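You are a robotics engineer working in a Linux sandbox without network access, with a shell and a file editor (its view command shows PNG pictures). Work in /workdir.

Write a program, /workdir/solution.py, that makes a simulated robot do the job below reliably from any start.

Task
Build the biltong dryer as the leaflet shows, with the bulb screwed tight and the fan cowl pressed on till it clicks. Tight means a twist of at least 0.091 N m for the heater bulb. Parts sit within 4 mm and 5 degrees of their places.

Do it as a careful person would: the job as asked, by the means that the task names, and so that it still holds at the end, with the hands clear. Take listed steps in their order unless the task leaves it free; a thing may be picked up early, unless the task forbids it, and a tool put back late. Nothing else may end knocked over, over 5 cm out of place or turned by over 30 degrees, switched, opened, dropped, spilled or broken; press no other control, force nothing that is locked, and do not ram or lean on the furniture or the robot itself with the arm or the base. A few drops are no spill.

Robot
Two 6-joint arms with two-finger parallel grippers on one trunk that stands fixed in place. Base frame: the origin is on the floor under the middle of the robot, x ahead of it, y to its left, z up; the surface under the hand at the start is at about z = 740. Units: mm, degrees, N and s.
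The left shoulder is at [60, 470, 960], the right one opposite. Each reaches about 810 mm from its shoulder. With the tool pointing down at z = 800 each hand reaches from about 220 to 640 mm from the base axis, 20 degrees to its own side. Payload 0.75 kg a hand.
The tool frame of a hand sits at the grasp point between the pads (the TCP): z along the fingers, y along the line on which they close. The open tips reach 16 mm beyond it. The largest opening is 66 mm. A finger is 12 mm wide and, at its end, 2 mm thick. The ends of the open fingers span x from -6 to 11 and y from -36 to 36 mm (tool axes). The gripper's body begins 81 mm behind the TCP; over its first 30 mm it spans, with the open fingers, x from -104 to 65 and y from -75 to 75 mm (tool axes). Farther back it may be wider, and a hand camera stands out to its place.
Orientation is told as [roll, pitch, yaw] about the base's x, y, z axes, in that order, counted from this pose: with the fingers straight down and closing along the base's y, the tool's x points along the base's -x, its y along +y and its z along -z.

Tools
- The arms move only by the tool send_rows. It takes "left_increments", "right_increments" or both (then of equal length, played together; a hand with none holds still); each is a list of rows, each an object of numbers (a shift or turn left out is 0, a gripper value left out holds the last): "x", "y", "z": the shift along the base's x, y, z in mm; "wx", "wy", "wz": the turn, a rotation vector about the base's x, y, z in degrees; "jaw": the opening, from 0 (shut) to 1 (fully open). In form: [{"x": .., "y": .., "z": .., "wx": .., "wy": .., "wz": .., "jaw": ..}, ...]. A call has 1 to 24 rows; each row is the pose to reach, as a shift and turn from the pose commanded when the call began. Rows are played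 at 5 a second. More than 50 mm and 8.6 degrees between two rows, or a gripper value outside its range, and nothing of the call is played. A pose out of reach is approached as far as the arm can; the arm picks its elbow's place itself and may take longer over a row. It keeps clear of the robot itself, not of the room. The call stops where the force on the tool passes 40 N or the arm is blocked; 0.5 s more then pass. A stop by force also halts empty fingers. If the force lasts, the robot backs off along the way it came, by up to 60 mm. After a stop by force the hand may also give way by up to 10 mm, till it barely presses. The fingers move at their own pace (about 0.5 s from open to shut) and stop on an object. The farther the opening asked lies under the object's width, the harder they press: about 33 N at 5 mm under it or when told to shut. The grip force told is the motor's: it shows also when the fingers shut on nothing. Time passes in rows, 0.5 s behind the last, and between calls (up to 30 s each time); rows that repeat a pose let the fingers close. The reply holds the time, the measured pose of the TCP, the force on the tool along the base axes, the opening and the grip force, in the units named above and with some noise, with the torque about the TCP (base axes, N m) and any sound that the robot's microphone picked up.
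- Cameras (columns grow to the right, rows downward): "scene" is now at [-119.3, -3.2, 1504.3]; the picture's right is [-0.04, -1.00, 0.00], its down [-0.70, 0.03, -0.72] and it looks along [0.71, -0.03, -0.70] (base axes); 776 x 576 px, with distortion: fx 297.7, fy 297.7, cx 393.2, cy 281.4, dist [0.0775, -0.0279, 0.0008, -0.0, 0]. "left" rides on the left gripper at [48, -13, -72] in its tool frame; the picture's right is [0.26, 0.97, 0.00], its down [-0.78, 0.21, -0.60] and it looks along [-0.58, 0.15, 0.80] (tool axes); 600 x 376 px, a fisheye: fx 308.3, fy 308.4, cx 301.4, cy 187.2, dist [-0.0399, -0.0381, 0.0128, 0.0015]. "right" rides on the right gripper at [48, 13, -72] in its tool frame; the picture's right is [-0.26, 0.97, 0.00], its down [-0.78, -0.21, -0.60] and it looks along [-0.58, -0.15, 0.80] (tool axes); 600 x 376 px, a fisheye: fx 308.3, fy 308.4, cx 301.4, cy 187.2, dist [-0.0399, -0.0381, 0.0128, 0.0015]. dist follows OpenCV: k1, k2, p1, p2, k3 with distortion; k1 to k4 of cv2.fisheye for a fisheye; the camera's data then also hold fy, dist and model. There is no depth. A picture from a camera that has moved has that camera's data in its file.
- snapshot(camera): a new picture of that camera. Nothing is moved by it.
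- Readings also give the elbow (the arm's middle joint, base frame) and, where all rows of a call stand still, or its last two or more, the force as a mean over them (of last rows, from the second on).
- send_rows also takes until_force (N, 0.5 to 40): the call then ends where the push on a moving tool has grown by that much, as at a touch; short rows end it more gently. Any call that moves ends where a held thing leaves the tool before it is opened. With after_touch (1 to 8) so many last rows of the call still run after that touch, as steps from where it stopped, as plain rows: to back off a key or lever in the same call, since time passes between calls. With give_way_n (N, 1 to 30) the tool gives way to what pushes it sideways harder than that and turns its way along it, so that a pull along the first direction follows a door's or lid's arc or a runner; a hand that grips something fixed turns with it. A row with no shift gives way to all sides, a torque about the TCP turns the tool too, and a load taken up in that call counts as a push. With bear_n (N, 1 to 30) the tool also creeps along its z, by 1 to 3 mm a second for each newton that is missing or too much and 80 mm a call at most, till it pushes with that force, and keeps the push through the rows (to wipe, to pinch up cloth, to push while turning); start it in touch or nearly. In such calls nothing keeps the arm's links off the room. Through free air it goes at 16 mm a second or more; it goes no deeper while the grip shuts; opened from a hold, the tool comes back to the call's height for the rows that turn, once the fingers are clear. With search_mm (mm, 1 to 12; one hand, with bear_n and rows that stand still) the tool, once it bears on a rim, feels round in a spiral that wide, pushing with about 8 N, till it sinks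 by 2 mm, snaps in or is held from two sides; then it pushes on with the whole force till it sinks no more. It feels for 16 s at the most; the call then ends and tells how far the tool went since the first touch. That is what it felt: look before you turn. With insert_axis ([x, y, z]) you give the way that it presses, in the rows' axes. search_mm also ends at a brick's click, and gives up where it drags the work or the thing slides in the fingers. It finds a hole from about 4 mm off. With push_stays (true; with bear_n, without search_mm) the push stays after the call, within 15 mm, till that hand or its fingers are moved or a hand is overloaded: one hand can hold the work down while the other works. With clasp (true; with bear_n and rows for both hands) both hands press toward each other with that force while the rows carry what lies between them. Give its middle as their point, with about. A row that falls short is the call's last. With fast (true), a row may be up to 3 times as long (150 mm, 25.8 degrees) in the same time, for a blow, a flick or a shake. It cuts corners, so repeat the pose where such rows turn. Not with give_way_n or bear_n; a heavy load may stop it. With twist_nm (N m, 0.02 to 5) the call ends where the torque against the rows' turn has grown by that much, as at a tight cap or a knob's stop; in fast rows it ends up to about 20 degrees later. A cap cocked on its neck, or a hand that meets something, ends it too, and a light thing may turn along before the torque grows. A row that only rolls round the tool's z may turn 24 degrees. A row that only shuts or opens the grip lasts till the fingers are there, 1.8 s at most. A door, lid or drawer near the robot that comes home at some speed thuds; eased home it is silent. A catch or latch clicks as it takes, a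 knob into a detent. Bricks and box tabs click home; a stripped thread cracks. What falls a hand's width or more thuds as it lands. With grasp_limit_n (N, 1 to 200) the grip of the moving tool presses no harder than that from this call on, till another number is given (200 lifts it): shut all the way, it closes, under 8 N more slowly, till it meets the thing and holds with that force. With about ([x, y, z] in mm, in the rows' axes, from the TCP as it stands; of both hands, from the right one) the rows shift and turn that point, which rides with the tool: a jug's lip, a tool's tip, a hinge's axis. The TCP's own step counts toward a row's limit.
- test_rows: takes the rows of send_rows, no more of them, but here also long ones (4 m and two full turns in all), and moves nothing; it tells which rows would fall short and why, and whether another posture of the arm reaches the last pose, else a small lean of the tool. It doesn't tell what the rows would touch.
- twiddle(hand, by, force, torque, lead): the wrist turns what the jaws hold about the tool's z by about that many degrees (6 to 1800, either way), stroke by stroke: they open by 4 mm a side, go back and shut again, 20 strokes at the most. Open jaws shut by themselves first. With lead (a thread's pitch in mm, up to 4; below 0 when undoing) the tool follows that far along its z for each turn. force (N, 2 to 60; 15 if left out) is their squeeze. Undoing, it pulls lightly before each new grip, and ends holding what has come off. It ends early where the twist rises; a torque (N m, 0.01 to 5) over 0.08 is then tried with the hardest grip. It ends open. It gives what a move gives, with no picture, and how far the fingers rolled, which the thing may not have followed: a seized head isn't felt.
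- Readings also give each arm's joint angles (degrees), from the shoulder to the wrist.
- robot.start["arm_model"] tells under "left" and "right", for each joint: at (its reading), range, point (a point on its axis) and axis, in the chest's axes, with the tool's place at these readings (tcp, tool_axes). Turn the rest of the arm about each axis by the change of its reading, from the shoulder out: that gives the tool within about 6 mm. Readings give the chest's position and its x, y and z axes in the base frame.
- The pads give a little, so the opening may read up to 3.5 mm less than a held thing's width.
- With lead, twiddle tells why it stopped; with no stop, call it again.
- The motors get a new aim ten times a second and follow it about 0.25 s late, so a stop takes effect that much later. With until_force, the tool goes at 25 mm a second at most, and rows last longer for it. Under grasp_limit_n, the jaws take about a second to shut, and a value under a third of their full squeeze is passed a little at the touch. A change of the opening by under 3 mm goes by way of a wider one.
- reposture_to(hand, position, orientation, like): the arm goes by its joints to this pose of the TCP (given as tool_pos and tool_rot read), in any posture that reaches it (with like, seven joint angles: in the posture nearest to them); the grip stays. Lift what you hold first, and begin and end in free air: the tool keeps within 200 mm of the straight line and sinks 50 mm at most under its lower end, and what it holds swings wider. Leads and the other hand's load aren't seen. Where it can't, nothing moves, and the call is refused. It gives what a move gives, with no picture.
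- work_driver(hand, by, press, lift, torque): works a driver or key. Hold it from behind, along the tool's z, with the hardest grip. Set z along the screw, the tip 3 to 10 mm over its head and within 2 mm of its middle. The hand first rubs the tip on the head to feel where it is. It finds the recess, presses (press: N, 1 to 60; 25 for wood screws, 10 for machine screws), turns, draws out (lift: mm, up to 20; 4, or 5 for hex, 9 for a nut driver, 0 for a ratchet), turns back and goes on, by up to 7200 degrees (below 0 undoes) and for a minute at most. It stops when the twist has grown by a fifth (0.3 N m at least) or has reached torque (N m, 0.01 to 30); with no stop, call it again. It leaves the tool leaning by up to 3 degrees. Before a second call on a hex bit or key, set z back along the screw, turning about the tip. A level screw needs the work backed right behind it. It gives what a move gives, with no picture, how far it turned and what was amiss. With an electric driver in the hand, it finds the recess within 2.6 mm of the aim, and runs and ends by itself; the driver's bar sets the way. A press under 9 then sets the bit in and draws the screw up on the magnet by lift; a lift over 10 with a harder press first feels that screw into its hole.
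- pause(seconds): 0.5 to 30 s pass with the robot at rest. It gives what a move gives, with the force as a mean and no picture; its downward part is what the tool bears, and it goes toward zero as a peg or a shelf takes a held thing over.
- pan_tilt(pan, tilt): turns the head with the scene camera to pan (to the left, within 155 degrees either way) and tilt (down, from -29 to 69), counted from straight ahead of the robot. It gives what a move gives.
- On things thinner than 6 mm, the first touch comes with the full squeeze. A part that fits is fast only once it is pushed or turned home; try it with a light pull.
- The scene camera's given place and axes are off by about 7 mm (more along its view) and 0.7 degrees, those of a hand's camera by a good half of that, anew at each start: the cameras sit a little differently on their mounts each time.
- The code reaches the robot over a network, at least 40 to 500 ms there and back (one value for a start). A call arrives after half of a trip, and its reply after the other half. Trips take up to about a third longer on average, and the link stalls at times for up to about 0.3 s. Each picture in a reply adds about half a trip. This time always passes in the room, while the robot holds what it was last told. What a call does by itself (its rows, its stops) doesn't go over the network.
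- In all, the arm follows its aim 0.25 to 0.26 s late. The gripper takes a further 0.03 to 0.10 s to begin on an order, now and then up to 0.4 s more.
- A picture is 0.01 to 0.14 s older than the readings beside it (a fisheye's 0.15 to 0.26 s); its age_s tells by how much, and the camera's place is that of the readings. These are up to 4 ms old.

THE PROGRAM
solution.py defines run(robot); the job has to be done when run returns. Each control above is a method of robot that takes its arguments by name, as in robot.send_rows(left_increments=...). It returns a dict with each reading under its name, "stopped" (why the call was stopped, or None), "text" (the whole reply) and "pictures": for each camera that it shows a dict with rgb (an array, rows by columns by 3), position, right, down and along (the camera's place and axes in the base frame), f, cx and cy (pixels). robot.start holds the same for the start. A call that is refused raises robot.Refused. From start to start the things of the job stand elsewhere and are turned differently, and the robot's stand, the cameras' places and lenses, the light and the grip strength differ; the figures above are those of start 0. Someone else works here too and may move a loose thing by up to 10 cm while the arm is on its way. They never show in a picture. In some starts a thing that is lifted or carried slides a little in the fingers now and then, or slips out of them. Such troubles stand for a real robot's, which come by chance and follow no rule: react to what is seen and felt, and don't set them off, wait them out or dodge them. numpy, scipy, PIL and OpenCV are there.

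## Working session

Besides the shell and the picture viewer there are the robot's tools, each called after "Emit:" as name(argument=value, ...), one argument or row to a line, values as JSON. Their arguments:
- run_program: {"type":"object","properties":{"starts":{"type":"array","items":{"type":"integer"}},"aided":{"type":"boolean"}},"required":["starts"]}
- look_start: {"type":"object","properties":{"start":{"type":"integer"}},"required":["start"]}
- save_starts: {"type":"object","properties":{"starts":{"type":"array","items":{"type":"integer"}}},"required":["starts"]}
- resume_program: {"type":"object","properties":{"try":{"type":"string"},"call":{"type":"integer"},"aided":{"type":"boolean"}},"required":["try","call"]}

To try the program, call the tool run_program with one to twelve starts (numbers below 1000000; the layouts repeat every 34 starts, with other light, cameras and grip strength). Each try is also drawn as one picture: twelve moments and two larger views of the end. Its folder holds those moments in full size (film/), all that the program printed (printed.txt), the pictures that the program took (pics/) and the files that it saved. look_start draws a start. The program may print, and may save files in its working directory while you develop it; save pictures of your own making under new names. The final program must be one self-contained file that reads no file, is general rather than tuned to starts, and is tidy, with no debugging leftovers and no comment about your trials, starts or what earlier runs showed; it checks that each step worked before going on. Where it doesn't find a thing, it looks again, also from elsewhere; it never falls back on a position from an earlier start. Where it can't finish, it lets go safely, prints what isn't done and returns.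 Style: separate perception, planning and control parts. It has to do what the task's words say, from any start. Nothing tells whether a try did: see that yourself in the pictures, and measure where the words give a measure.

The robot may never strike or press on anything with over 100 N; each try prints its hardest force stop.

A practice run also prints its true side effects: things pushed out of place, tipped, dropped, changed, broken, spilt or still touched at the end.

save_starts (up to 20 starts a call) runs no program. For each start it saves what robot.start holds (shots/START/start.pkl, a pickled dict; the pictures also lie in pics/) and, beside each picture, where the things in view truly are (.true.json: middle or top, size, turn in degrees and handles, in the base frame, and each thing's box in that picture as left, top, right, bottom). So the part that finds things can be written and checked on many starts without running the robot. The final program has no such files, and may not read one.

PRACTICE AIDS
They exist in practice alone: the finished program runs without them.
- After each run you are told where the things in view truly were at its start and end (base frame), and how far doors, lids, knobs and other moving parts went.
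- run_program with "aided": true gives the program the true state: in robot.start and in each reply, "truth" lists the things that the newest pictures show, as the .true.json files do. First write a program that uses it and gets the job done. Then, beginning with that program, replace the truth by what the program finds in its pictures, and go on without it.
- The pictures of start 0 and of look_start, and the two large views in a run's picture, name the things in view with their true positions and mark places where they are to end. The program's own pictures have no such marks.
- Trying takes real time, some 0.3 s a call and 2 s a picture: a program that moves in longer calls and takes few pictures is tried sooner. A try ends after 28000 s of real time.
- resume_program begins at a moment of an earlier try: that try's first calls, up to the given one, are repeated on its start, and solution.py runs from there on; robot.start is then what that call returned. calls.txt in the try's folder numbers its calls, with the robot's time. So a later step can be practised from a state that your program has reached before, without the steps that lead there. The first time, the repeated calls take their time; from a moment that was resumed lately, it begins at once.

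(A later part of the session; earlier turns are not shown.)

```bash
cd /workdir; head -c 27000 src/5_planning*
```

```text
# ======================================================================================
# Planning: postures, paths and views
# ======================================================================================

JOINT_LEVERS = np.array([8.0, 8.0, 7.0, 4.0, 4.0, 2.5])  # roughly how far a degree in each joint moves the hand
ROOMY = 80.0
CHANCE = np.random.default_rng(0)


class Trouble(Exception):
    """A step that didn't work or can't be done as things stand, with the thing whose pose is now in doubt."""

    def __init__(self, message, thing=None):
        super().__init__(message)
        self.thing = thing


def strain(joints):
    """How awkward postures are: near a joint's end, a straight elbow or a straight wrist. Infinite if unusable."""
    room = np.minimum(joints - JOINT_LOW, JOINT_HIGH + [0, 3, 0, 0, 0, 0] - joints).min(-1)
    bend, nod = joints[..., 2] - ELBOW_KINK, joints[..., 4]
    cost = sum((np.maximum(0, easy - angle) / scale) ** 2
               for angle, easy, scale in ((bend, 50, 18), (nod, 45, 18), (room, 16, 8)))
    return np.where((room > 6) & (bend > 17) & (nod > 17), cost, np.inf)


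def way_length(start, goal):
    return norm((goal - start) * JOINT_LEVERS, axis=-1)


def clearance(centres, radii, obstacles, enough=ROOMY):
    """For each set of balls, the least distance to the obstacles."""
    room = np.full(centres.shape[:-1], float(enough))
    radii = np.broadcast_to(radii, room.shape)
    low, high = (np.moveaxis(centres, -1, 0).copy() + way * radii for way in (-1, 1))
    for thing in obstacles:
        corners = apply(thing.pose, thing.kind.bounds.corners)
        least, most = corners.min(0) - enough, corners.max(0) + enough
        near = (low[Z] < most[Z]) & (low[X] < most[X]) & (low[Y] < most[Y]) & (high[X] > least[X]) & (high[Y] > least[Y])
        if near.any():
            near = np.nonzero(near)
            local = apply(inv(thing.pose), centres[near])
            room[near] = np.minimum(room[near], np.min([solid.distance(local) for solid in thing.kind.bulk], 0) - radii[near])
    return room.min(-1)


class Space:
    """Where one arm can go with its fingers at a gap and with a load, which is given in the tool's frame."""

    def __init__(self, hand, obstacles, gap, load=None):
        self.hand, self.obstacles, self.loaded = hand, obstacles, load is not None
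        pieces = hand_pieces(np.eye(4), gap) + ([load] if load else [])
        self.centres = np.vstack([apply(piece.pose, piece.kind.beads[:, :3]) for piece in pieces])
        kinds = [piece.kind for piece in pieces] + [LOWER_LINK, UPPER_LINK]
        self.radii = np.concatenate([kind.beads[:, 3] for kind in kinds])

    def clearance(self, joints, enough=ROOMY, floor=TABLE_Z):
        _, upper, _, fore, _, tool = link_poses(self.hand, joints)
        centres = np.concatenate([apply(tool, self.centres), apply(fore, LOWER_LINK.beads[:, :3]),
                                  apply(upper, UPPER_LINK.beads[:, :3])], -2)
        return np.minimum(clearance(centres, self.radii, self.obstacles, enough),
                          (centres[..., 2] - self.radii).min(-1) - floor)

    def palm_room(self, joints, kind, pose):
        """How far the palm is from the table and from the thing between the fingers."""
        centres = apply(tool_pose(self.hand, joints), PALM.beads[:, :3])
        return np.minimum(clearance(centres, PALM.beads[:, 3], [Thing(kind, pose)]),
                          (centres[..., 2] - PALM.beads[:, 3]).min(-1) - TABLE_Z) - 5

    def palm_clearance(self, joints):
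        return clearance(apply(tool_pose(self.hand, joints), PALM.beads[:, :3]), PALM.beads[:, 3], self.obstacles, 40)

    def _waypoints(self, ends, count):
        """Postures over both ends and round the way between them, with the hand leaning as it does at the ends."""
        tools = tool_pose(self.hand, ends)
        steps = np.array([25, 50, 90, 150, 220])[:, None]
        exits = np.concatenate([move(z=steps) @ tools, tools @ move(z=-steps)]).reshape(-1, 4, 4)
        share = np.clip(CHANCE.uniform(-0.2, 1.2, (count, 1)), 0, 1)
        poses = turn(Z, CHANCE.normal(0, 90, count)) @ tools[share[:, 0].round().astype(int)]
        poses[:, :3, 3] = (tools[0, :3, 3] + share * (tools[1, :3, 3] - tools[0, :3, 3])
                           + CHANCE.normal((-30, 0, 110), (90, 90, 70), (count, 3)))
        direct = ends[0] + share * (ends[1] - ends[0]) + CHANCE.normal([0, -15, 0, 0, 0, 0], 12, (count, 6))
        joints = np.vstack([joints_for(self.hand, np.vstack([exits, poses])), direct[::3]])
        return joints[np.isfinite(strain(joints))]

    def path(self, start, goal):
        """Postures that lead from start to goal, well clear of things and with a load kept upright if that can be."""
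        ends = np.array([start, goal])
        if not np.all((goal > JOINT_LOW + 1) & (goal < JOINT_HIGH - 1)):
            raise Trouble(f"the {self.hand} arm doesn't reach")
        end_room, end_ups = self.clearance(ends), tool_pose(self.hand, ends)[:, 2, :3]
        half_lean = np.degrees(np.arccos(np.clip(end_ups[0] @ end_ups[1], -1, 1))) / 2

        def free(joints):
            needed = np.minimum(margin, (end_room - 1.5 + margin / 200 * way_length(joints[:, None], ends)).min(1))
            upright = (tool_pose(self.hand, joints)[:, 2, :3] @ end_ups.T).max(1) > np.cos(np.radians(half_lean + sway))
            return (self.clearance(joints, margin + 1) > needed) & (upright | (not self.loaded))

        def passable(a, b):
            joints = np.linspace(a, b, 3 + int(way_length(a, b) / 18))
            return free(joints[2::5]).all() and free(joints).all()

        for margin, sway, count in ((30, 20, 150), (18, 20, 300), (18, 40, 400), (6, 50, 600)):
            if passable(start, goal):
                return ends
            waypoints = self._waypoints(ends, count)
            nodes = np.vstack([ends, waypoints[free(waypoints)]])
            route = shortest_route(nodes, ROOMY - self.clearance(nodes), passable)
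            if route:
                return nodes[route]
        raise Trouble(f"the {self.hand} arm finds no free way")


def shortest_route(nodes, tolls, passable):
    """The postures' numbers on a way from the first to the second. Only the legs of promising ways are tested."""
    lengths = way_length(nodes[:, None], nodes) ** 1.4 / 10 + tolls + 1
    passed = set()
    for _ in range(250):
        before = dijkstra(csr_matrix(lengths), indices=0, return_predecessors=True)[1]
        if before[1] < 0:
            break
        route = [1]
        while route[0]:
            route.insert(0, before[route[0]])
        for a, b in set(itertools.pairwise(route)) - passed:
            if passable(nodes[a], nodes[b]):
                passed.add((a, b))
                lengths[a, b] /= 3
            else:
                lengths[a, b] = lengths[b, a] = 0
        if passed.issuperset(itertools.pairwise(route)):
            for index in range(len(route) - 2, 0, -1):
                if passable(nodes[route[index - 1]], nodes[route[index + 1]]):
                    del route[index]
            return route
    return None


def straight_path(hand, start, goal):
    """Postures that take the tool along a straight line."""
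    change = difference(goal, start)
    shares = np.linspace(0, 1, 2 + int(norm(change) / 8))
    joints = joints_for(hand, np.array([displaced(start, share * change) for share in shares]))
    if not np.all((joints > JOINT_LOW + 1) & (joints < JOINT_HIGH - 1)) or joints[:, 2].min() < ELBOW_KINK + 6:
        raise Trouble(f"the {hand} arm doesn't reach")
    return joints


def parking_posture(hand):
    """High up beside the work, and out of the head's view of it."""
    joints = joints_for(hand, move(300, 440 * SIDE[hand], 1075) @ FINGERS_DOWN)
    return joints * [1, 1, 1, 1, 1, 0]


def looking_postures(hand, mount, targets, distances, headings, dips):
    """Postures in which the camera has each target just beyond the fingertips."""
    cameras = (move(*np.transpose(targets)) @ turn(Z, headings) @ turn(Y, 90 + dips) @ move(z=-distances)
               @ turn(Y, -10) @ turn(Z, 90))
    return joints_for(hand, cameras @ inv(mount))


def visibility(camera, points, things):
    """How well a hand's camera at this pose would show each point, from 0 to 1."""
    offsets = points - camera[:3, 3]
    distance, rays = norm(offsets, axis=1), unit(offsets)
    local = rays @ camera[:3, :3]
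    shown = (local[:, 2] > 0.62) & (np.abs(local[:, 1]) < 0.5)
    shown[shown] = first_hits(things, camera[:3, 3], rays[shown])[0] > distance[shown] - 3
    return shown * np.minimum(1, 260 / distance)


def watching_posture(space, mount, part, landmarks, facing):
    """A posture from which a hand sees a part and the landmarks well, looking roughly along or against facing."""
    foot, count = part.pose[:3, 3], 3000
    lowest = min(-50, 0.7 * (landmarks[0].pose[2, 3] - foot[2]))
    targets = foot + CHANCE.uniform(lowest, min(70, part.kind.height + 20), (count, 1)) * [0, 0, 1]
    headings = bearing(foot - SHOULDER[space.hand]) + CHANCE.uniform(-110, 110, count)
    joints = looking_postures(space.hand, mount, targets, CHANCE.uniform(160, 380, count), headings,
                              CHANCE.uniform(15, 65, count))
    joints = joints[strain(joints) < 1][:500]
    joints = joints[space.clearance(joints) > 35][:100]
    if not len(joints):
        raise Trouble(f"the {space.hand} hand has no place to watch from")
    own = apply(part.pose, part.kind.bounds.corners * [1.1, 1.1, 0.7])
    marks = np.vstack([apply(thing.pose, thing.kind.bulk[0].corners) for thing in landmarks])

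    def worth(posture):
        tool = tool_pose(space.hand, posture)
        shown = visibility(tool @ mount, np.vstack([own, marks]), space.obstacles + hand_pieces(tool, WIDEST_GAP)[:2])
        squareness = abs(unit((foot - (tool @ mount)[:3, 3]) * [1, 1, 0]) @ facing)
        return shown[:len(own)].mean() * (0.15 + shown[len(own):].mean()) * (0.6 + min(squareness, 0.8))

    return max(joints, key=worth)


class Tour:
    """Chooses views of the table for the hands, each showing most of what has been seen least."""

    def __init__(self, table, area, height=TABLE_Z + 35):
        points = grid(*[np.arange(low, high, 35) for low, high in area.T], [height])
        self.table, self.points = table, points[table.distance(points) < 40]
        self.unseen = np.ones(len(self.points))
        self.visited = {hand: [] for hand in HANDS}

    def next_view(self, space, mount, landmarks, lowest, margin):
        """The next posture for a hand, unlike its earlier ones and with landmarks in view."""
        hand, count = space.hand, 1500
        targets = CHANCE.choice(self.points, count)
        headings = bearing(targets - SHOULDER[hand]) + CHANCE.uniform(-130, 130, count)
        joints = looking_postures(hand, mount, targets, CHANCE.uniform(200, 400, count), headings,
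                                  CHANCE.uniform(45, 95, count))
        joints = joints[strain(joints) < 1]
        tips = tool_pose(hand, joints)[:, :3, 3]
        joints = joints[(tips[:, 2] > lowest) & (self.table.distance(tips + [60, 0, 0]) < -100)
                        & (norm((tips - SHOULDER[hand])[:, :2], axis=1) > 220)][:150]
        joints = joints[space.clearance(joints) > margin][:60]
        if not len(joints):
            raise Trouble(f"the {hand} hand has no place to look from")
        corners = np.vstack([apply(thing.pose, thing.kind.bulk[0].corners) for thing in landmarks] + [self.points[:1]])
        shown = np.array([visibility(tool @ mount, np.vstack([self.points, corners]),
                                     space.obstacles + hand_pieces(tool, WIDEST_GAP)[:2]) for tool in tool_pose(hand, joints)])
        steepness = np.clip(1.3 * unit((tool_pose(hand, joints) @ mount)[:, None, :3, 3] - self.points)[..., 2], 0, 1)
        ground, marks = shown[:, :len(self.points)] * steepness, shown[:, len(self.points):]
        novelty = np.min([np.full(len(joints), 90.0)] + [norm((joints - earlier) * [0.5, 1, 1, 1, 1, 0.5], axis=1)
                                                         for earlier in self.visited[hand]], 0)
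        best = np.argmax(ground @ self.unseen * novelty * (1 + np.minimum(marks.sum(1), 8)))
        self.unseen *= 1 - 0.7 * ground[best]
        self.visited[hand].append(joints[best])
        return joints[best]


# ======================================================================================
# Planning: grips, transfers and where to build
# ======================================================================================

PINCH = move(3.5, 0, 10)
OPEN_TO_TAKE, OPEN_TO_LEAVE = 14.0, 7.0
STROKE = 154  # degrees that the wrist turns the bulb at one go
STEADY = (BULB, DISH, SHIELD, ROD, LID, FAN, COWL)  # the kinds that can be set down on the bare table
PANELS = (MESH, PANE)
Grip = collections.namedtuple("Grip", "hand width back_off pose held")  # the tool's pose as it takes, and as it holds


class Grips:
    """The ways to hold a kind, as tool poses in its frame. Those in one column come to the same hold.

    A family is (width, x, y, height of the fingertips, turns about z, largest tilt, cost). The hand tilts about
    the line on which it closes, so that the pads stay flat on the thing. Thin things can also be taken with
    the hand rolled to one side, as they right themselves in the fingers.
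    """

    def __init__(self, kind, lift, rolls, *families):
        variants = []
        for width, x, y, tips, yaws, most_tilt, cost in families:
            for yaw, tilt in grid(yaws, np.linspace(-most_tilt, most_tilt, 1 + 2 * round(most_tilt / 7.5))):
                cosine, sine = np.cos(np.radians(tilt)), abs(np.sin(np.radians(tilt)))
                pinches = (move(x, y, tips + 4) @ turn(X, [0, *rolls]) @ move(z=7 * cosine + 5 * sine - 4)
                           @ turn(Z, yaw) @ FINGERS_DOWN @ turn(Y, tilt))
                depth = min((kind.height - tips) / (abs(cosine) + 1e-6), kind.bounds.half[:2].max() / (sine + 1e-6) + 7)
                variants.append((pinches @ inv(PINCH), width, depth + 25, cost + (tilt / 50) ** 2))
        poses, self.widths, self.back_offs, self.costs = map(np.array, zip(*variants))
        self.poses = np.vstack(turn(Z, np.arange(0, 360, kind.period or 15))[:, None, None] @ poses.swapaxes(0, 1))
        self.lift = lift

    def choose(self, hand, column, row, held_row):
        return Grip(hand, self.widths[column], self.back_offs[column], *self.poses[[row, held_row], column])


GRIPS = {kind: Grips(kind, *rest) for kind, *rest in (
    (BASE, 0, (), (44.6, 0, 0, DECK + 2, np.arange(0, 180, 15), 60, 0)),
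    (LID, 30, (), (49.8, 0, 0, LID_DECK + 2, (0, 90), 60, 0)),
    (BULB, 35, (), (25.6, 0, 0, 27, [0], 68, 0), (25.6, 0, 0, 33, [0], 120, 3)),
    (DISH, 30, (), (45.4, 0, 0, 6, [90], 60, 0), (3, 21.2, 0, 7, (90, 270), 38, 3), (3, 0, 35.7, 7, (0, 180), 30, 4)),
    (SHIELD, 40, (), (54, 0, 0, 40, [0], 68, 0), (54, 0, 0, 52, [0], 45, 2)),
    (POST, 35, (), (20, 0, 0, 155, [0], 90, 0)),
    (MESH, 50, (-14, -7, 7, 14), (4, 0, 0, 142, [0], 60, 0)),
    (PANE, 50, (-21, -14, -7, 7, 14, 21), *[(4, x, 0, 138, [0], 60, abs(x) / 10) for x in (-25, 0, 25)]),
    (ROD, 30, (-39, -30, -21, -14, -7, 7, 14, 21, 30, 39),
     *[(9.5, x, 0, 1, [0], 60, (x / 25) ** 2) for x in (-45, -25, 0, 25, 45)]),
    (FAN, 30, (), (38.6, 0, 0, 14, [0], 60, 0)),
    (COWL, 40, (), (57.7, 0, 0, 12, [0], 60, 0)))}


def handling_costs(hand, kind, pose, obstacles=None, height=None):
    """What each grip costs to take a thing from a pose, or to bring it there from a height above.

    Without obstacles this goes by posture alone, and the pose may be a stack.
    """
    if pose.ndim > 2 and len(pose) > 20:
        return np.concatenate([handling_costs(hand, kind, half, None, height) for half in np.array_split(pose, 2)])
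    grips = GRIPS[kind]
    tools = pose[..., None, None, :, :] @ grips.poses
    roll = np.abs(tools[..., 2, 1])
    usable = (roll < (0.08 if height and kind is not ROD else 0.66)) & (tools[..., 2, 2] < 0.2)
    tools, columns = tools[usable], np.nonzero(usable)[-1]
    joints = joints_for(hand, np.stack([tools, tools @ move(z=-grips.back_offs[columns]), move(z=height or grips.lift) @ tools]))
    costs = strain(joints).mean(0) + np.nan_to_num(np.maximum(0, 90 - joints[0, :, 2]) / 25) ** 2
    costs[np.ptp(joints, axis=0).max(-1) > 70] = np.inf
    for width in set(grips.widths) if obstacles is not None else ():
        space = Space(hand, obstacles, min(width + (OPEN_TO_LEAVE if height else OPEN_TO_TAKE), WIDEST_GAP))
        chosen = np.flatnonzero(np.isfinite(costs) & (grips.widths[columns] == width))
        for some in np.array_split(chosen, 1 + len(chosen) // 80):
            postures = np.concatenate([joints[:, some], joints[:2, some].mean(0, keepdims=True)])
            room = np.minimum(space.clearance(postures, 12, TABLE_Z - 12).min(0), space.palm_room(postures[0], kind, pose))
            costs[some] += np.interp(room, (-3, 0.5, 12), (12, 3, 0), left=np.inf)
    all_costs = np.where(usable, (roll / 0.13) ** 1.5, np.inf)
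    all_costs[usable] += costs
    return all_costs


def taking_cost(thing, obstacles):
    return min(handling_costs(hand, thing.kind, thing.pose, obstacles).min() for hand in HANDS)


def carrying_costs(hand, starts, ends):
    """How far the wrist turns between two tool poses, and how far that tips the load on the way."""
    first, last = joints_for(hand, starts), joints_for(hand, ends)
    upright = np.sum(tool_pose(hand, (first + last) / 2)[:, 2, :3] * unit((starts + ends)[:, 2, :3]), 1)
    return (norm((last - first)[:, 3:], axis=1) / 200) ** 2 + 12 * (1 - upright) + 100 * (upright < 0)


class Transfer:
    """The best way to take a thing from a pose to a goal, which it enters from a height above."""

    def __init__(self, kind, pose, goal, obstacles, height=None):
        grips = GRIPS[kind]
        self.goal, self.height, self.cost, self.grip = goal, height or ENTRIES[kind].height, np.inf, None
        for hand in HANDS:
            taking = handling_costs(hand, kind, pose, obstacles) + grips.costs
            if taking.min() >= self.cost:
                continue
            costs = taking[:, None] + handling_costs(hand, kind, goal, obstacles, self.height)
            cheapest = np.argsort(costs, None)[:min(np.isfinite(costs).sum(), 400)]
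            rows, held_rows, columns = np.unravel_index(cheapest, costs.shape)
            costs = costs.flat[cheapest] + carrying_costs(hand, pose @ grips.poses[rows, columns], goal @ grips.poses[held_rows, columns])
            if costs.min(initial=np.inf) < self.cost:
                best = costs.argmin()
                self.cost, self.grip = costs[best], grips.choose(hand, columns[best], rows[best], held_rows[best])


def next_transfer(parts, goals, things):
    """Which of like parts to fetch next and for which goal, so that no goal is walled in by the others."""
    def cost(part, goal, more=()):
        return min(Transfer(part.kind, part.pose, goal, [*(thing for thing in things if thing is not part), *more]).cost, 40)

    costs = np.array([[cost(part, goal) for goal in goals] for part in parts])

    def urgency(pair):
        others = [Thing(parts[0].kind, goal) for goal in np.delete(goals, pair[1], 0)]
        return costs[pair] < 40, cost(parts[pair[0]], goals[pair[1]], others) - 1.2 * costs[pair]

    return max(zip(*linear_sum_assignment(costs)), key=urgency)


def floor_gaps(kind, poses, things):
    """For each thing and each pose of a kind, how far their footprints are apart."""
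    gaps = np.empty((len(things), len(poses)), np.float32)
    own = poses[:, :2, :2]
    for gap, thing in zip(gaps, things):
        sides = thing.pose[:2, :3] * thing.kind.bounds.half
        heading = turn(Z, bearing(max(sides.T, key=norm)))[:2, :2]
        axes = np.concatenate([own, np.broadcast_to(heading, own.shape)], 2)
        apart = np.abs(np.einsum("ni,nij->nj", thing.middle[:2] - poses[:, :2, 3], axes))
        gap[:] = (apart - kind.bounds.half[:2] @ np.abs(own.transpose(0, 2, 1) @ axes) - np.abs(sides.T @ axes).sum(1)).max(1)
    return gaps


def lies_on(upper, lower):
    beads = upper.kind.beads
    return upper.middle[2] > lower.middle[2] + 4 and clearance(apply(upper.pose, beads[:, :3]), beads[:, 3], [lower]) < 4 \
        and upper.pose[2, 3] > lower.pose[2, 3] + 4


def edge_gaps(kind, poses, table):
    return -np.max([table.distance(apply(poses, corner[None])[:, 0]) for corner in kind.bounds.corners[::2]], 0)


def resting_place(thing, goal, table, obstacles, later_obstacles, keep_out, attitude):
    """A transfer to a free pose on the table from which a thing best gets on to its goal later; None if there is none."""
    kind, grips = thing.kind, GRIPS[thing.kind]
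    x, y, yaw = grid(*[np.arange(low, high, 20) for low, high in WORK_AREA.T], np.arange(0, kind.period or 360, 15)).T
    poses = move(x, y, TABLE_Z) @ turn(Z, yaw)
    room = np.minimum(floor_gaps(kind, poses, obstacles + keep_out).min(0), edge_gaps(kind, poses, table))
    poses, room = poses @ attitude, room - norm(attitude[:2, 3])
    reach = np.array([norm(poses[:, :2, 3] - SHOULDER[hand][:2], axis=1) for hand in HANDS])
    some = np.concatenate([CHANCE.permutation(np.flatnonzero((room > 12) & (reach.min(0) > 240) & (within < 660)))[:60]
                           for within in (reach.max(0), reach.min(0))])
    poses, to, on = poses[some], [], []
    for hand in HANDS:
        there = handling_costs(hand, kind, poses).min(1) + grips.costs
        to.append(there + handling_costs(hand, kind, thing.pose, obstacles).min(0))
        on.append(there + handling_costs(hand, kind, goal, later_obstacles, ENTRIES[kind].height).min(0))
    crowding = -np.minimum(room[some], 60) / 20
    order = np.argsort(np.min(to, (0, 2)) + np.minimum(np.min(on, (0, 2)), 40) + crowding)
    least, best = np.inf, None
    for count, i in enumerate(order[:50]):
        transfer = Transfer(kind, thing.pose, poses[i], obstacles, grips.lift)
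        cost = transfer.cost + min(Transfer(kind, poses[i], goal, later_obstacles).cost, 40) + crowding[i]
        if cost < least:
            least, best = cost, transfer
        if count > max(5, least):
            break
    return best


def allotment_costs(parts, goals, obstacles=None):
    """What it costs at best to bring like parts to their goals. Without obstacles, for each row of goals."""
    kind = parts[0].kind
    grips, costs = GRIPS[kind], 60.0
    for hand in HANDS:
        taking = np.array([handling_costs(hand, kind, part.pose, obstacles).min(0) for part in parts]) + grips.costs
        leaving = np.stack([handling_costs(hand, kind, goal, obstacles, ENTRIES[kind].height).min(-2)
                            for goal in np.moveaxis(goals, -3, 0)], -2)
        direct = (leaving[..., None, :] + taking).min(-1)
        relayed = leaving.min(-1, keepdims=True) + (3 if kind in STEADY else 25 if kind is POST else 60)
        costs = np.minimum(costs, np.minimum(direct, relayed))
    orders = np.array(list(itertools.permutations(range(len(parts)))))
    return costs[..., np.arange(len(parts)), orders].sum(-1).min(-1)


def scene_before(kind, things, base):
    """The things as they will stand when it is a kind's turn, with the base at this pose."""
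    earlier = list(itertools.takewhile(lambda other: other is not kind, PLACES))
    return ([thing for thing in things if thing.kind not in earlier + [BASE]] + [Thing(BASE, base)]
            + [Thing(other, base @ place) for other in earlier for place in PLACES[other]])


def screwing_postures(hand, bulb):
    """Postures with the tool on the axis of a bulb, or of each of a stack, and the wrist's last joint at its middle."""
    return joints_for(hand, bulb @ move(z=40) @ FINGERS_DOWN) * [1, 1, 1, 1, 1, 0]


def steadying_postures(hand, base):
    """Postures in which shut fingertips bear on the base far from its middle, with the hand leaning outward."""
    spots = np.vstack([grid([-102, 102], [-28, 28]), grid([-62, 62], [-67, 67])])
    index, swing, tilt, roll = grid(range(len(spots)), [-40, 0, 40], [30, 42, 54], np.arange(0, 360, 45)).T
    x, y = spots[index.astype(int)].T
    tools = (base @ move(x, y, DECK + 3) @ turn(Z, bearing(np.c_[x, y]) + swing) @ turn(Y, tilt) @ turn(Z, roll)
             @ FINGERS_DOWN @ move(-4, 0, -17))
    joints = joints_for(hand, np.stack([tools, move(z=25) @ tools]))
    return joints[0, np.isfinite(strain(joints)).all(0) & (np.ptp(joints, axis=0).max(1) < 40)]


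def screwing_plan(base, obstacles):
    """The hand that screws the bulb in, the posture in which its strokes begin, and that of the other hand."""
    choices = []
    for hand, other in itertools.permutations(HANDS):
        upright, holds = screwing_postures(hand, base @ PLACES[BULB][0]), steadying_postures(other, base)
        if not np.isfinite(strain(upright)) or not len(holds):
            continue
        hold_rooms = Space(other, obstacles + arm_pieces(hand, upright, 40)[3:], 0).clearance(holds, 30)
        for middle in range(-80, 81, 40):
            stroke = upright + (middle + SIDE[hand] * np.linspace(STROKE, -STROKE, 7)[:, None] / 2) * np.eye(6)[5]
            swept = [piece for tool in tool_pose(hand, stroke) for piece in hand_pieces(tool, 40)]
            rooms = np.minimum(hold_rooms, Space(other, swept, 0).clearance(holds, 30))
            rooms = np.minimum(rooms, Space(hand, obstacles, 40).palm_clearance(stroke).min())
            costs = np.where(rooms > 3, strain(upright) + strain(holds) + abs(middle) / 100 - rooms / 4, np.inf)
            choices.append((costs.min(), hand, stroke[0], holds[costs.argmin()]))
    cost, *plan = min(choices, key=lambda choice: choice[0], default=[np.inf])
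    if not np.isfinite(cost):
        raise Trouble("there is no room to hold the base and turn the bulb")
    return plan


def pressing_plan(cowl, obstacles):
    """The hand and posture with which to press two fingertips on the cowl's top."""
    yaw, tilt = grid(range(0, 360, 15), range(-40, 41, 10)).T
    tools = cowl @ move(z=COWL.height) @ turn(Z, yaw) @ FINGERS_DOWN @ turn(Y, tilt) @ move(-4, 0, -17)
    choices = []
    for hand in HANDS:
        joints = joints_for(hand, np.stack([tools, move(z=40) @ tools]))
        costs = strain(joints).max(0) + (tilt / 25) ** 2 + np.abs(wrap(yaw, 90)) / 15 + joints[0, :, 1] / 20
        costs[(Space(hand, obstacles, 45).clearance(np.nan_to_num(joints[1])) < 20) | np.isnan(costs)] = np.inf
        choices.append((costs.min(), hand, joints[0, costs.argmin()]))
    return min(choices, key=lambda choice: choice[0])[1:]


def building_costs(base, things):
    """How awkward the build is with the base at a pose. A stack of poses is judged by the arms' postures alone."""
    costs = 2 * np.minimum(50, np.min([strain(screwing_postures(hand, base @ PLACES[BULB][0])) for hand in HANDS], 0))
    for kind in (POST,
```

```bash
cd /workdir; tail -c +26900 src/5_planning*; cat src/6_control*
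```

```text
train(screwing_postures(hand, base @ PLACES[BULB][0])) for hand in HANDS], 0))
    for kind in (POST, MESH, PANE, LID):
        parts = [thing for thing in things if thing.kind is kind]
        obstacles = [thing for thing in scene_before(kind, things, base) if thing.kind is not kind] if base.ndim == 2 else None
        if parts:
            costs = costs + allotment_costs(parts, base[..., None, :, :] @ PLACES[kind][:len(parts)], obstacles)
    return costs


def cheapest_ways(tolls, start):
    """Costs and predecessors of the cheapest ways through a grid of x, y and yaw. Turning on the spot costs more."""
    index = np.arange(tolls.size).reshape(tolls.shape)
    free = np.flatnonzero(np.isfinite(tolls))
    steps = grid(*[(-1, 0, 1)] * 3)[:13].astype(int)
    ends = np.array([np.roll(index, step, (0, 1, 2)).flat[free] for step in steps])
    costs = (norm(steps, axis=1) + 1.5 * ~steps[:, :2].any(1))[:, None] * (tolls.flat[free] + tolls.flat[ends]) / 2
    usable = np.isfinite(costs)
    graph = csr_matrix((costs[usable], (np.broadcast_to(free, ends.shape)[usable], ends[usable])), (tolls.size,) * 2)
    return dijkstra(graph, directed=False, indices=start, return_predecessors=True)


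def base_route(base, things, table):
    """The poses through which to slide the base to where both hands build best, and the things in its way."""
    offsets = np.arange(-70, 70) * 10.0
    xs, ys = (at + offsets[np.abs(at + offsets - middle) < span] for at, middle, span in zip(base.middle, (500, 150), (300, 400)))
    x, y, yaw = grid(xs, ys, bearing(base.pose[:3, 0]) + np.arange(0, 180, 5)).T
    poses = move(x, y, base.pose[2, 3]) @ turn(Z, yaw)
    start = np.argmin(np.hypot(x - base.middle[0], y - base.middle[1]))
    loose = [thing for thing in things if thing.kind in STEADY]
    fixed = [thing for thing in things if thing not in loose + [base]]
    fixed_gaps, loose_gaps = floor_gaps(BASE, poses, fixed), floor_gaps(BASE, poses, loose)
    room = np.minimum(fixed_gaps.min(0), edge_gaps(BASE, poses, table) + 8)
    touched = loose_gaps < np.clip(loose_gaps[:, [start]] - 1, 0, 9)
    efforts = np.array([6.0 if thing.kind is LID else 2.5 for thing in loose])
    tolls = np.where(room > min(5, room[start] - 1), 0.05 + 0.02 * np.maximum(0, 15 - room) + 0.1 * efforts @ touched, np.inf)
    tolls = tolls.reshape(len(xs), len(ys), -1)
    tolls[[0, -1]] = tolls[:, [0, -1]] = np.inf
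    lengths, before = cheapest_ways(tolls, start)
    reach = np.max([np.hypot(x - at[0], y - at[1]) for at in SHOULDER.values()], 0)
    ends = np.flatnonzero(np.isfinite(lengths) & (room > 12))
    ends = np.r_[start, CHANCE.permutation(ends[np.argsort(reach[ends])][:9000])[:350]]
    tall = [thing.middle[2] + thing.kind.bounds.half[2] > TABLE_Z + 80 for thing in fixed]
    costs = np.maximum(0, 50 - fixed_gaps[tall][:, ends].min(0)) / 10
    choices = []
    for end, cost in zip(ends, costs):
        route = [end]
        while route[0] != start:
            route.insert(0, before[route[0]])
        in_way = touched[:, route].any(1)
        squeeze = np.maximum(0, min(12, room[start]) - room[route].min()) / 3
        turning = np.count_nonzero(np.diff(yaw[route]))
        choices.append((cost + efforts @ in_way + squeeze + 0.04 * len(route) + 0.12 * turning + 2 * (end != start), route, in_way))
    promising = np.argsort([choice[0] for choice in choices] + building_costs(poses[ends], things))[:30]
    _, route, in_way = choices[min(promising, key=lambda i: choices[i][0] + building_costs(poses[ends[i]], things))]
    return (move(x[route], y[route], base.pose[2, 3]) @ turn(Z, np.unwrap(yaw[route], period=180)),
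            list(itertools.compress(loose, in_way)))


def flat_on_table(pose):
    return move(*pose[:2, 3], TABLE_Z) @ turn(Z, bearing(pose[:3, 0]))


def legs_of(route):
    """Splits a route into legs of at most about 80 mm or 20 degrees."""
    steps = np.array([difference(after, before) for before, after in itertools.pairwise(route)])
    numbers = np.cumsum(np.maximum(norm(steps[:, :2], axis=1) / 80, np.abs(steps[:, 5]) / 20)).astype(int)
    return [route[1:][numbers == number][::-2][::-1] for number in np.unique(numbers)]


def rest_of_route(route, pose):
    """The route from a pose on, which lies on it or near it."""
    gaps = norm(apply(route, SOCKETS) - apply(pose, SOCKETS), axis=2).max(1)
    return np.concatenate([[pose], route[np.flatnonzero(gaps <= max(gaps.min(), 9)).max() + 1:]])


def sliding_grip(route, obstacles):
    """The grip on the base that takes it farthest along a route, and the number of poses that it gets through."""
    grips, choices = GRIPS[BASE], []
    for hand in HANDS:
        taking = handling_costs(hand, BASE, route[0], obstacles) + grips.costs
        joints = joints_for(hand, route[:, None, None] @ grips.poses)
        strains = np.where(np.abs(np.diff(joints, axis=0, prepend=joints[:1])).max(-1) < 30, strain(joints), np.inf)
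        counts = np.isfinite(np.cumsum(strains, 0)).sum(0)
        costs = taking + np.nan_to_num(strains, posinf=0).mean(0) + 20 * (counts < len(route)) - counts
        space = Space(hand, obstacles, grips.widths[0] + OPEN_TO_LEAVE)
        for i, j in zip(*np.unravel_index(np.argsort(costs, None)[:25], costs.shape)):
            if np.isfinite(costs[i, j]):
                count = np.cumprod(space.clearance(joints[:counts[i, j], i, j], 10) > 3).sum()
                cost = costs[i, j] + 20 * (count < counts[i, j]) + counts[i, j] - count
                choices += [(cost, grips.choose(hand, j, i, i), count)] if count > 1 else []
    if not choices:
        raise Trouble("no hand can take hold of the base")
    return min(choices, key=lambda choice: choice[0])[1:]


# ======================================================================================
# Planning: how each part goes in
# ======================================================================================

class Entry:
    """A part's way into its place. The arms are less exact than the fits, so most parts go in askew:
    one corner dips in where there is room, is swept home, and then guides the rest.

    height: how far above its place the part is brought. rim: the height below which it is in.
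    stops, sweep, finish: points (x, y, z, share of the skew) of the leading corner, counted outward and up from
    its place; the share may be given for x and y apart. The arm settles at each stop, within the tolerance,
    and finishes only if the part is in after the sweep.
    corner, skew: the leading corner; how steeply the part rises from it along x and y, and how far it is swung out.
    push, play: the force with which the sweep bears down, and how near its place that has to leave the corner.
    """

    def __init__(self, height, rim, stops, sweep=(), finish=((0, 0, 0, 0),), corner=(0, 0), skew=(0, 0, 0),
                 push=0.0, play=3.0, tolerance=(1.2, 1.2, 0.9, 0.8, 0.8, 0.5)):
        self.height, self.rim, self.stops, self.sweep, self.finish = height, rim, stops, list(sweep), finish
        self.corner, self.skew, self.tolerance = np.array(corner), np.array(skew), np.array(tolerance)
        self.push, self.play = push, play

    def lead(self, sides):
        return move(*self.corner * sides)

    def poses(self, points, sides):
        """The part's poses in its place's frame, when the corner on these sides of x and y leads."""
        poses = []
        for x, y, z, *share in points:
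            rise_x, rise_y, swing = self.skew * np.resize(share, 3) * [*sides, sides.prod()]
            poses.append(move(*(self.corner + (x, y)) * sides, z) @ from_twist(np.r_[0, 0, 0, -rise_y, rise_x, -swing]))
        return poses @ inv(self.lead(sides))

    def best_sides(self, space, goal, hold):
        """The sides that can lead, easiest first."""
        choices = grid([-1, 1], [1] if self.skew[2] else [-1, 1])
        joints = joints_for(space.hand, goal @ [self.poses(self.stops + self.sweep, sides) for sides in choices] @ inv(hold))
        costs = strain(joints).max(1) - space.clearance(np.nan_to_num(joints), 25).min(1) / 4
        if not np.isfinite(costs).any():
            raise Trouble(f"the {space.hand} arm doesn't reach the place")
        return [choices[i] for i in np.argsort(costs) if costs[i] < costs.min() + 2]

    def caught(self, offset, sides):
        """Whether a part at this pose in its place's frame has its leading corner in."""
        *aside, up = (inv(self.lead(sides)) @ offset @ self.lead(sides))[:3, 3]
        return np.abs(aside).max() < self.play and up < self.rim - 2

    def rise(self, offset):
        """How high above its place the highest corner of such a part's foot is."""
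        return apply(offset, grid(*zip(self.corner, -self.corner), [0]))[:, 2].max()


def lowest_release(space, tool):
    """How far above a tool pose the hand has to stay to be clear."""
    heights = np.arange(0, 50, 3)
    room = space.clearance(np.nan_to_num(joints_for(space.hand, move(z=heights) @ tool)), 10)
    return heights[np.argmax(room > min(-2, room.max() - 1))]


def straight_entry(height, rim, stir):
    """Short parts go straight down, and are stirred round under light pressure till they drop in."""
    turns = np.arange(17) / 8
    radii, depths = np.interp(turns, (0, 1, 2), (0, stir, 0)), np.interp(turns, (0, 1.3, 2), (rim - 1, rim - 3, 0))
    spiral = np.c_[radii * np.cos(2 * np.pi * turns), radii * np.sin(2 * np.pi * turns), depths, 0 * turns]
    return Entry(height, rim, [(0, 0, rim + 6, 0)], finish=spiral, tolerance=(0.8, 0.8, 2, 0.8, 0.8, 0.6))


def panel_entry(half_length, swing):
    """The posts rock at a touch. Each is pushed back by an edge, and falls onto it as that slides past the slot.

    The panel comes down swung out like a door, takes the first post, pushes it back, and swings shut on the second.
    """
    first = [(0.5, y, 145, 1) for y in (4, -4, 2.5, 0)]
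    second = [(x, 0, 143, share) for x, share in ((7.5, 1), (7.5, 0.2), (0, 0.2), (0, -0.3), (0, 0.15), (0, 0))]
    return Entry(185, 166, [(-12, 4, 178, 1), (-12, 4, 145, 1)], first + second + [(0, 0, 115, 0)],
                 corner=(half_length, 0), skew=(0, 0, swing), play=6, tolerance=(1.2, 1.2, 4, 0.8, 0.8, 0.5))


PANEL_SHAKE = move(0, np.array([0, 4, -4, 2, 0]), 115)
ENTRIES = {
    BULB: straight_entry(35, 8, 3),
    DISH: straight_entry(28, 3.5, 2.5),
    SHIELD: straight_entry(72, 8, 1.5),
    POST: Entry(42, 24, [(-5, -5, 29, 1)], [(-5, -5, 21, 1), (4, 4, 19.5, 1)],
                [(4, 4, 14.5, 0.55), (1, 1, 7.5, 0), (0, 0, 0, 0)], (10, 10), (11.5, 11.5, 0), push=1.5, play=2.0),
    MESH: panel_entry(49, 9.5),
    PANE: panel_entry(84, 5.7),
    ROD: straight_entry(30, 8, 0),
    LID: Entry(30, 8, [(4, 4, 15, 1), (4, 4, 3.5, 1), (-2.5, 4, 3.5, 1), (-2.5, 4, 3.5, 0, 1), (0, -2.5, 3.5, 0, 0.8),
                       (0, -2.5, 2.5, 0)], corner=(100, 65), skew=(3, 4.5, 0), tolerance=(0.5, 0.6, 1.2, 0.4, 0.4, 0.25)),
    FAN: Entry(32, 12.3, [(-4, -4, 18, 1)], [(-4, -4, 10, 1), (3, 3, 8.5, 1)], [(3, 3, 3, 0), (0, 0, 0, 0)],
               (20, 20), (10, 10, 0), push=1.0),
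    COWL: Entry(45, 12.3, [(2, 2, 29, 1), (2, 2, 16, 1), (2, 2, 6.5, 1), (-2.5, -2.5, 6.5, 1), (-2.5, -2.5, 6.5, 0)],
                corner=(25, 25), skew=(11, 11, 0), tolerance=(0.8, 0.8, 1.2, 0.8, 0.8, 0.5)),
}


# ======================================================================================
# Control
# ======================================================================================

ROW_KEYS = ("x", "y", "z", "wx", "wy", "wz")
ROWS_A_SECOND, MOST_ROWS = 5, 24
FINE = np.array([0.3, 0.3, 1.2, 0.5, 0.5, 0.4])
COARSE = np.array([1.2, 1.2, 1.8, 0.8, 0.8, 0.8])
SIDEWAYS = np.array([1.0, 1.0, 10, 1.5, 1.5, 0.8])
SOFTNESS = np.array([0, 0.22, 0.32, 1.3, 1.3, 0])  # degrees for each N m


def sag_and_friction(hand, joints, mass):
    """How far each soft joint hangs below its command, and how far it can be off that without moving."""
    _, upper, _, fore, wrist, tool = link_poses(hand, joints)
    torque = np.zeros(6)
    for kg, link, along, bearers in ((0.5, upper, 208, 2), (0.47, fore, 180, 3), (0.56, wrist, 90, 6), (mass, tool, 25, 6)):
        rises = jacobian(hand, joints, (link @ move(z=along))[:3, 3])[2]
        torque[:bearers] -= kg * 9.81e-3 * np.degrees(rises[:bearers])
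    return (SOFTNESS * torque + [0, 0.3, -0.15, 0, 0, 0],
            [0, 0.185, 0.16, 0.16, 0.16, 0] * np.abs(torque) + [0.15, 0.25, 0.25, 0.15, 0.25, 0.25])


class Arm:
    """One arm: what it reads, what it holds, and the moves that it can make. Postures and poses are true ones."""

    def __init__(self, robot, hand):
        self.robot, self.hand = robot, hand
        self.calibration = Calibration(hand)
        self.twin = self.load = self.hold = self.held_gap = self.origin = self.command = None
        self.push, self.in_command, self.heard_click = 0.0, False, False
        self._note(robot.start)

    @property
    def joints(self):
        return self.reading + self.calibration.offsets

    @property
    def tool(self):
        return tool_pose(self.hand, self.joints)

    def pieces(self):
        return arm_pieces(self.hand, self.joints, self.gap)

    def _note(self, reply):
        pose = move(*reply[f"{self.hand}_tool_pos"])
        pose[:3, :3] = Rotation.from_euler("xyz", reply[f"{self.hand}_tool_rot"], degrees=True).as_matrix()
        self.reading = joints_for(self.hand, pose @ FINGERS_DOWN)
        self.gap = reply[f"{self.hand}_finger_gap"]
        self.heard_click |= any(sound in reply["text"] for sound in ("heard: snap", "click"))
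        if self.twin and reply["stopped"]:
            self.lose_command()
            self.twin.lose_command()
        if self.load and self.gap < max(self.held_gap - 6, self.held_gap / 3):
            lost, self.load = self.load, None
            lost.pose = self.origin
            raise Trouble(f"the {lost.kind.name} slipped out of the fingers", lost)
        if self.load:
            self.load.pose = self.tool @ self.hold
        return reply

    def _aim(self, joints):
        """The joint angles to command so that the arm rests in a posture with its push, and the friction there."""
        sag, friction = sag_and_friction(self.hand, joints, self.load.kind.mass if self.load else 0)
        if self.push:
            foot = (tool_pose(self.hand, joints) @ (self.hold if self.load else PINCH))[:3, 3]
            sag = sag + SOFTNESS * self.push * np.degrees(jacobian(self.hand, joints, foot)[2]) / 1000
        return joints - self.calibration.offsets - sag, friction

    def _commands(self, postures):
        """Poses to command so that the joints pass through the postures in spite of their friction."""
        lead, last = np.zeros(6), self.joints
        for joints in postures:
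            aim, friction = self._aim(joints)
            lead, last = np.clip(lead + 4 * (joints - last), -friction, friction), joints
            yield tool_pose(self.hand, aim + lead)

    def _resting_command(self, joints):
        return tool_pose(self.hand, self._aim(joints)[0])

    def lose_command(self):
        """At the start and after any stop, both arms rest without a push, under commands that aren't told."""
        self.push, self.in_command = 0.0, False
        self.command = self._resting_command(self.joints)

    def take_command(self):
        """Rows count from the commanded pose. This sets it, and the arm stays where it is."""
        angles = Rotation.from_matrix((self.command @ FINGERS_DOWN)[:3, :3]).as_euler("xyz", degrees=True)
        with contextlib.suppress(self.robot.Refused):
            reply = self.robot.reposture_to(hand=self.hand, position=self.command[:3, 3].tolist(), orientation=angles.tolist())
            self.in_command = True
            self._note(reply)

    def play(self, commands, gap=None, **options):
        """Sends poses as rows, in as many calls as it takes. Returns the last reply."""
        poses = []
        for last, pose in itertools.pairwise([self.command, *commands]):
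            step = difference(pose, last)
            count = 1 + int(max(norm(step[:3]) / 48, norm(step[3:]) / 8.3))
            poses += [displaced(last, step * (i + 1) / count) for i in range(count)]
        jaw = {} if gap is None else {"jaw": float(np.clip(gap / WIDEST_GAP, 0, 1))}
        for batch in np.array_split(poses, -(-len(poses) // MOST_ROWS)):
            rows = [dict(zip(ROW_KEYS, difference(pose, self.command).tolist()), **jaw) for pose in batch]
            reply = self.robot.send_rows(**{f"{self.hand}_increments": rows}, **options)
            self.command = batch[-1]
            if self._note(reply)["stopped"]:
                break
        return reply

    def follow(self, path, speed=170.0, gap=None, push=0.0):
        """Goes through the postures, pressing down with so many newtons, and comes to rest at the last."""
        if not self.in_command:
            self.take_command()
        postures, self.push = [self.joints], push
        for start, goal in itertools.pairwise([self.joints, *path[1:]]):
            postures += list(np.linspace(start, goal, 2 + int(way_length(start, goal) * ROWS_A_SECOND / speed))[1:])
        postures[-1:] = [postures[-1] + share * (postures[-2] - postures[-1]) for share in (0.4, 0.1, 0, 0, 0)]
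        reply = self.play([*self._commands(postures[1:]), self._resting_command(postures[-1])], gap)
        if reply["stopped"]:
            raise Trouble(f"the {self.hand} arm was stopped: {reply['stopped']}")

    def glide(self, tool, speed=80.0, gap=None):
        self.follow(straight_path(self.hand, self.tool, tool), speed, gap)

    def settle(self, goal, offset=np.eye(4), tolerance=FINE):
        """Nudges the joints till a frame on the tool is at the goal. The sticky shoulder is spared small steps."""
        for _ in range(8):
            frame = self.tool @ offset
            error = difference(goal, frame) / tolerance
            if np.abs(error).max() < 1:
                break
            slopes = jacobian(self.hand, self.joints, frame[:3, 3]) / tolerance[:, None]
            step = np.linalg.solve(slopes.T @ slopes + 0.5 * np.eye(6), slopes.T @ error)
            if abs(step[1]) < 0.2:
                step = np.linalg.solve(slopes.T @ slopes + np.diag([0.5, 1e6, 0.5, 0.5, 0.5, 0.5]), slopes.T @ error)
            self.play([*self._commands([self.joints + step] * 2), self._resting_command(self.joints + step)])

    def set_gap(self, gap):
        if abs(min(gap, WIDEST_GAP) - self.gap) > 1.5:
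            self.play([self.command] * 2, gap)

    def grip(self, thing, width):
        """Shuts the fingers on a thing, which they centre and square between them."""
        self.set_gap(0)
        if not max(width - 5, width / 5) < self.gap < width + (7 if thing.kind in PANELS else 3):
            self.set_gap(max(width, self.gap) + OPEN_TO_TAKE)
            raise Trouble(f"the fingers missed the {thing.kind.name}", thing)
        self.load, self.origin, self.hold, self.held_gap = thing, thing.pose, inv(self.tool) @ thing.pose, min(self.gap, width)

    def release(self):
        """Lets what the load stands on take its weight, and opens the fingers a little."""
        self.load, self.push = None, 0.0
        self.play([self._resting_command(self.joints)] * 2)
        self.set_gap(self.gap + 1 + OPEN_TO_LEAVE)

    def carry(self, poses, speed, push=0.0):
        """Takes the load through poses that lie close together."""
        tools = [self.tool, *(poses @ inv(self.hold))]
        self.follow([self.joints] + [joints for a, b in itertools.pairwise(tools)
                                     for joints in straight_path(self.hand, a, b)[1:]], speed, push=push)

    def screw(self, angles, torque):
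        """Turns the tool clockwise about its axis under a light push. Returns whether the torque stopped it."""
        self.push = 1.5
        start = self._resting_command(self.joints)
        self.play([start] * 2)
        stopped = self.play(start @ turn(Z, angles), twist_nm=torque)["stopped"]
        self.release()
        return stopped

    def press(self, tool):
        """Presses down harder and harder till a click is heard, and eases off again."""
        posture = joints_for(self.hand, tool)
        for push in (4, 10, 16, 22, 28, 33, 37):
            self.follow([self.joints, posture], push=push)
            if self.heard_click:
                break
        self.follow([self.joints, posture], push=push / 2)
```

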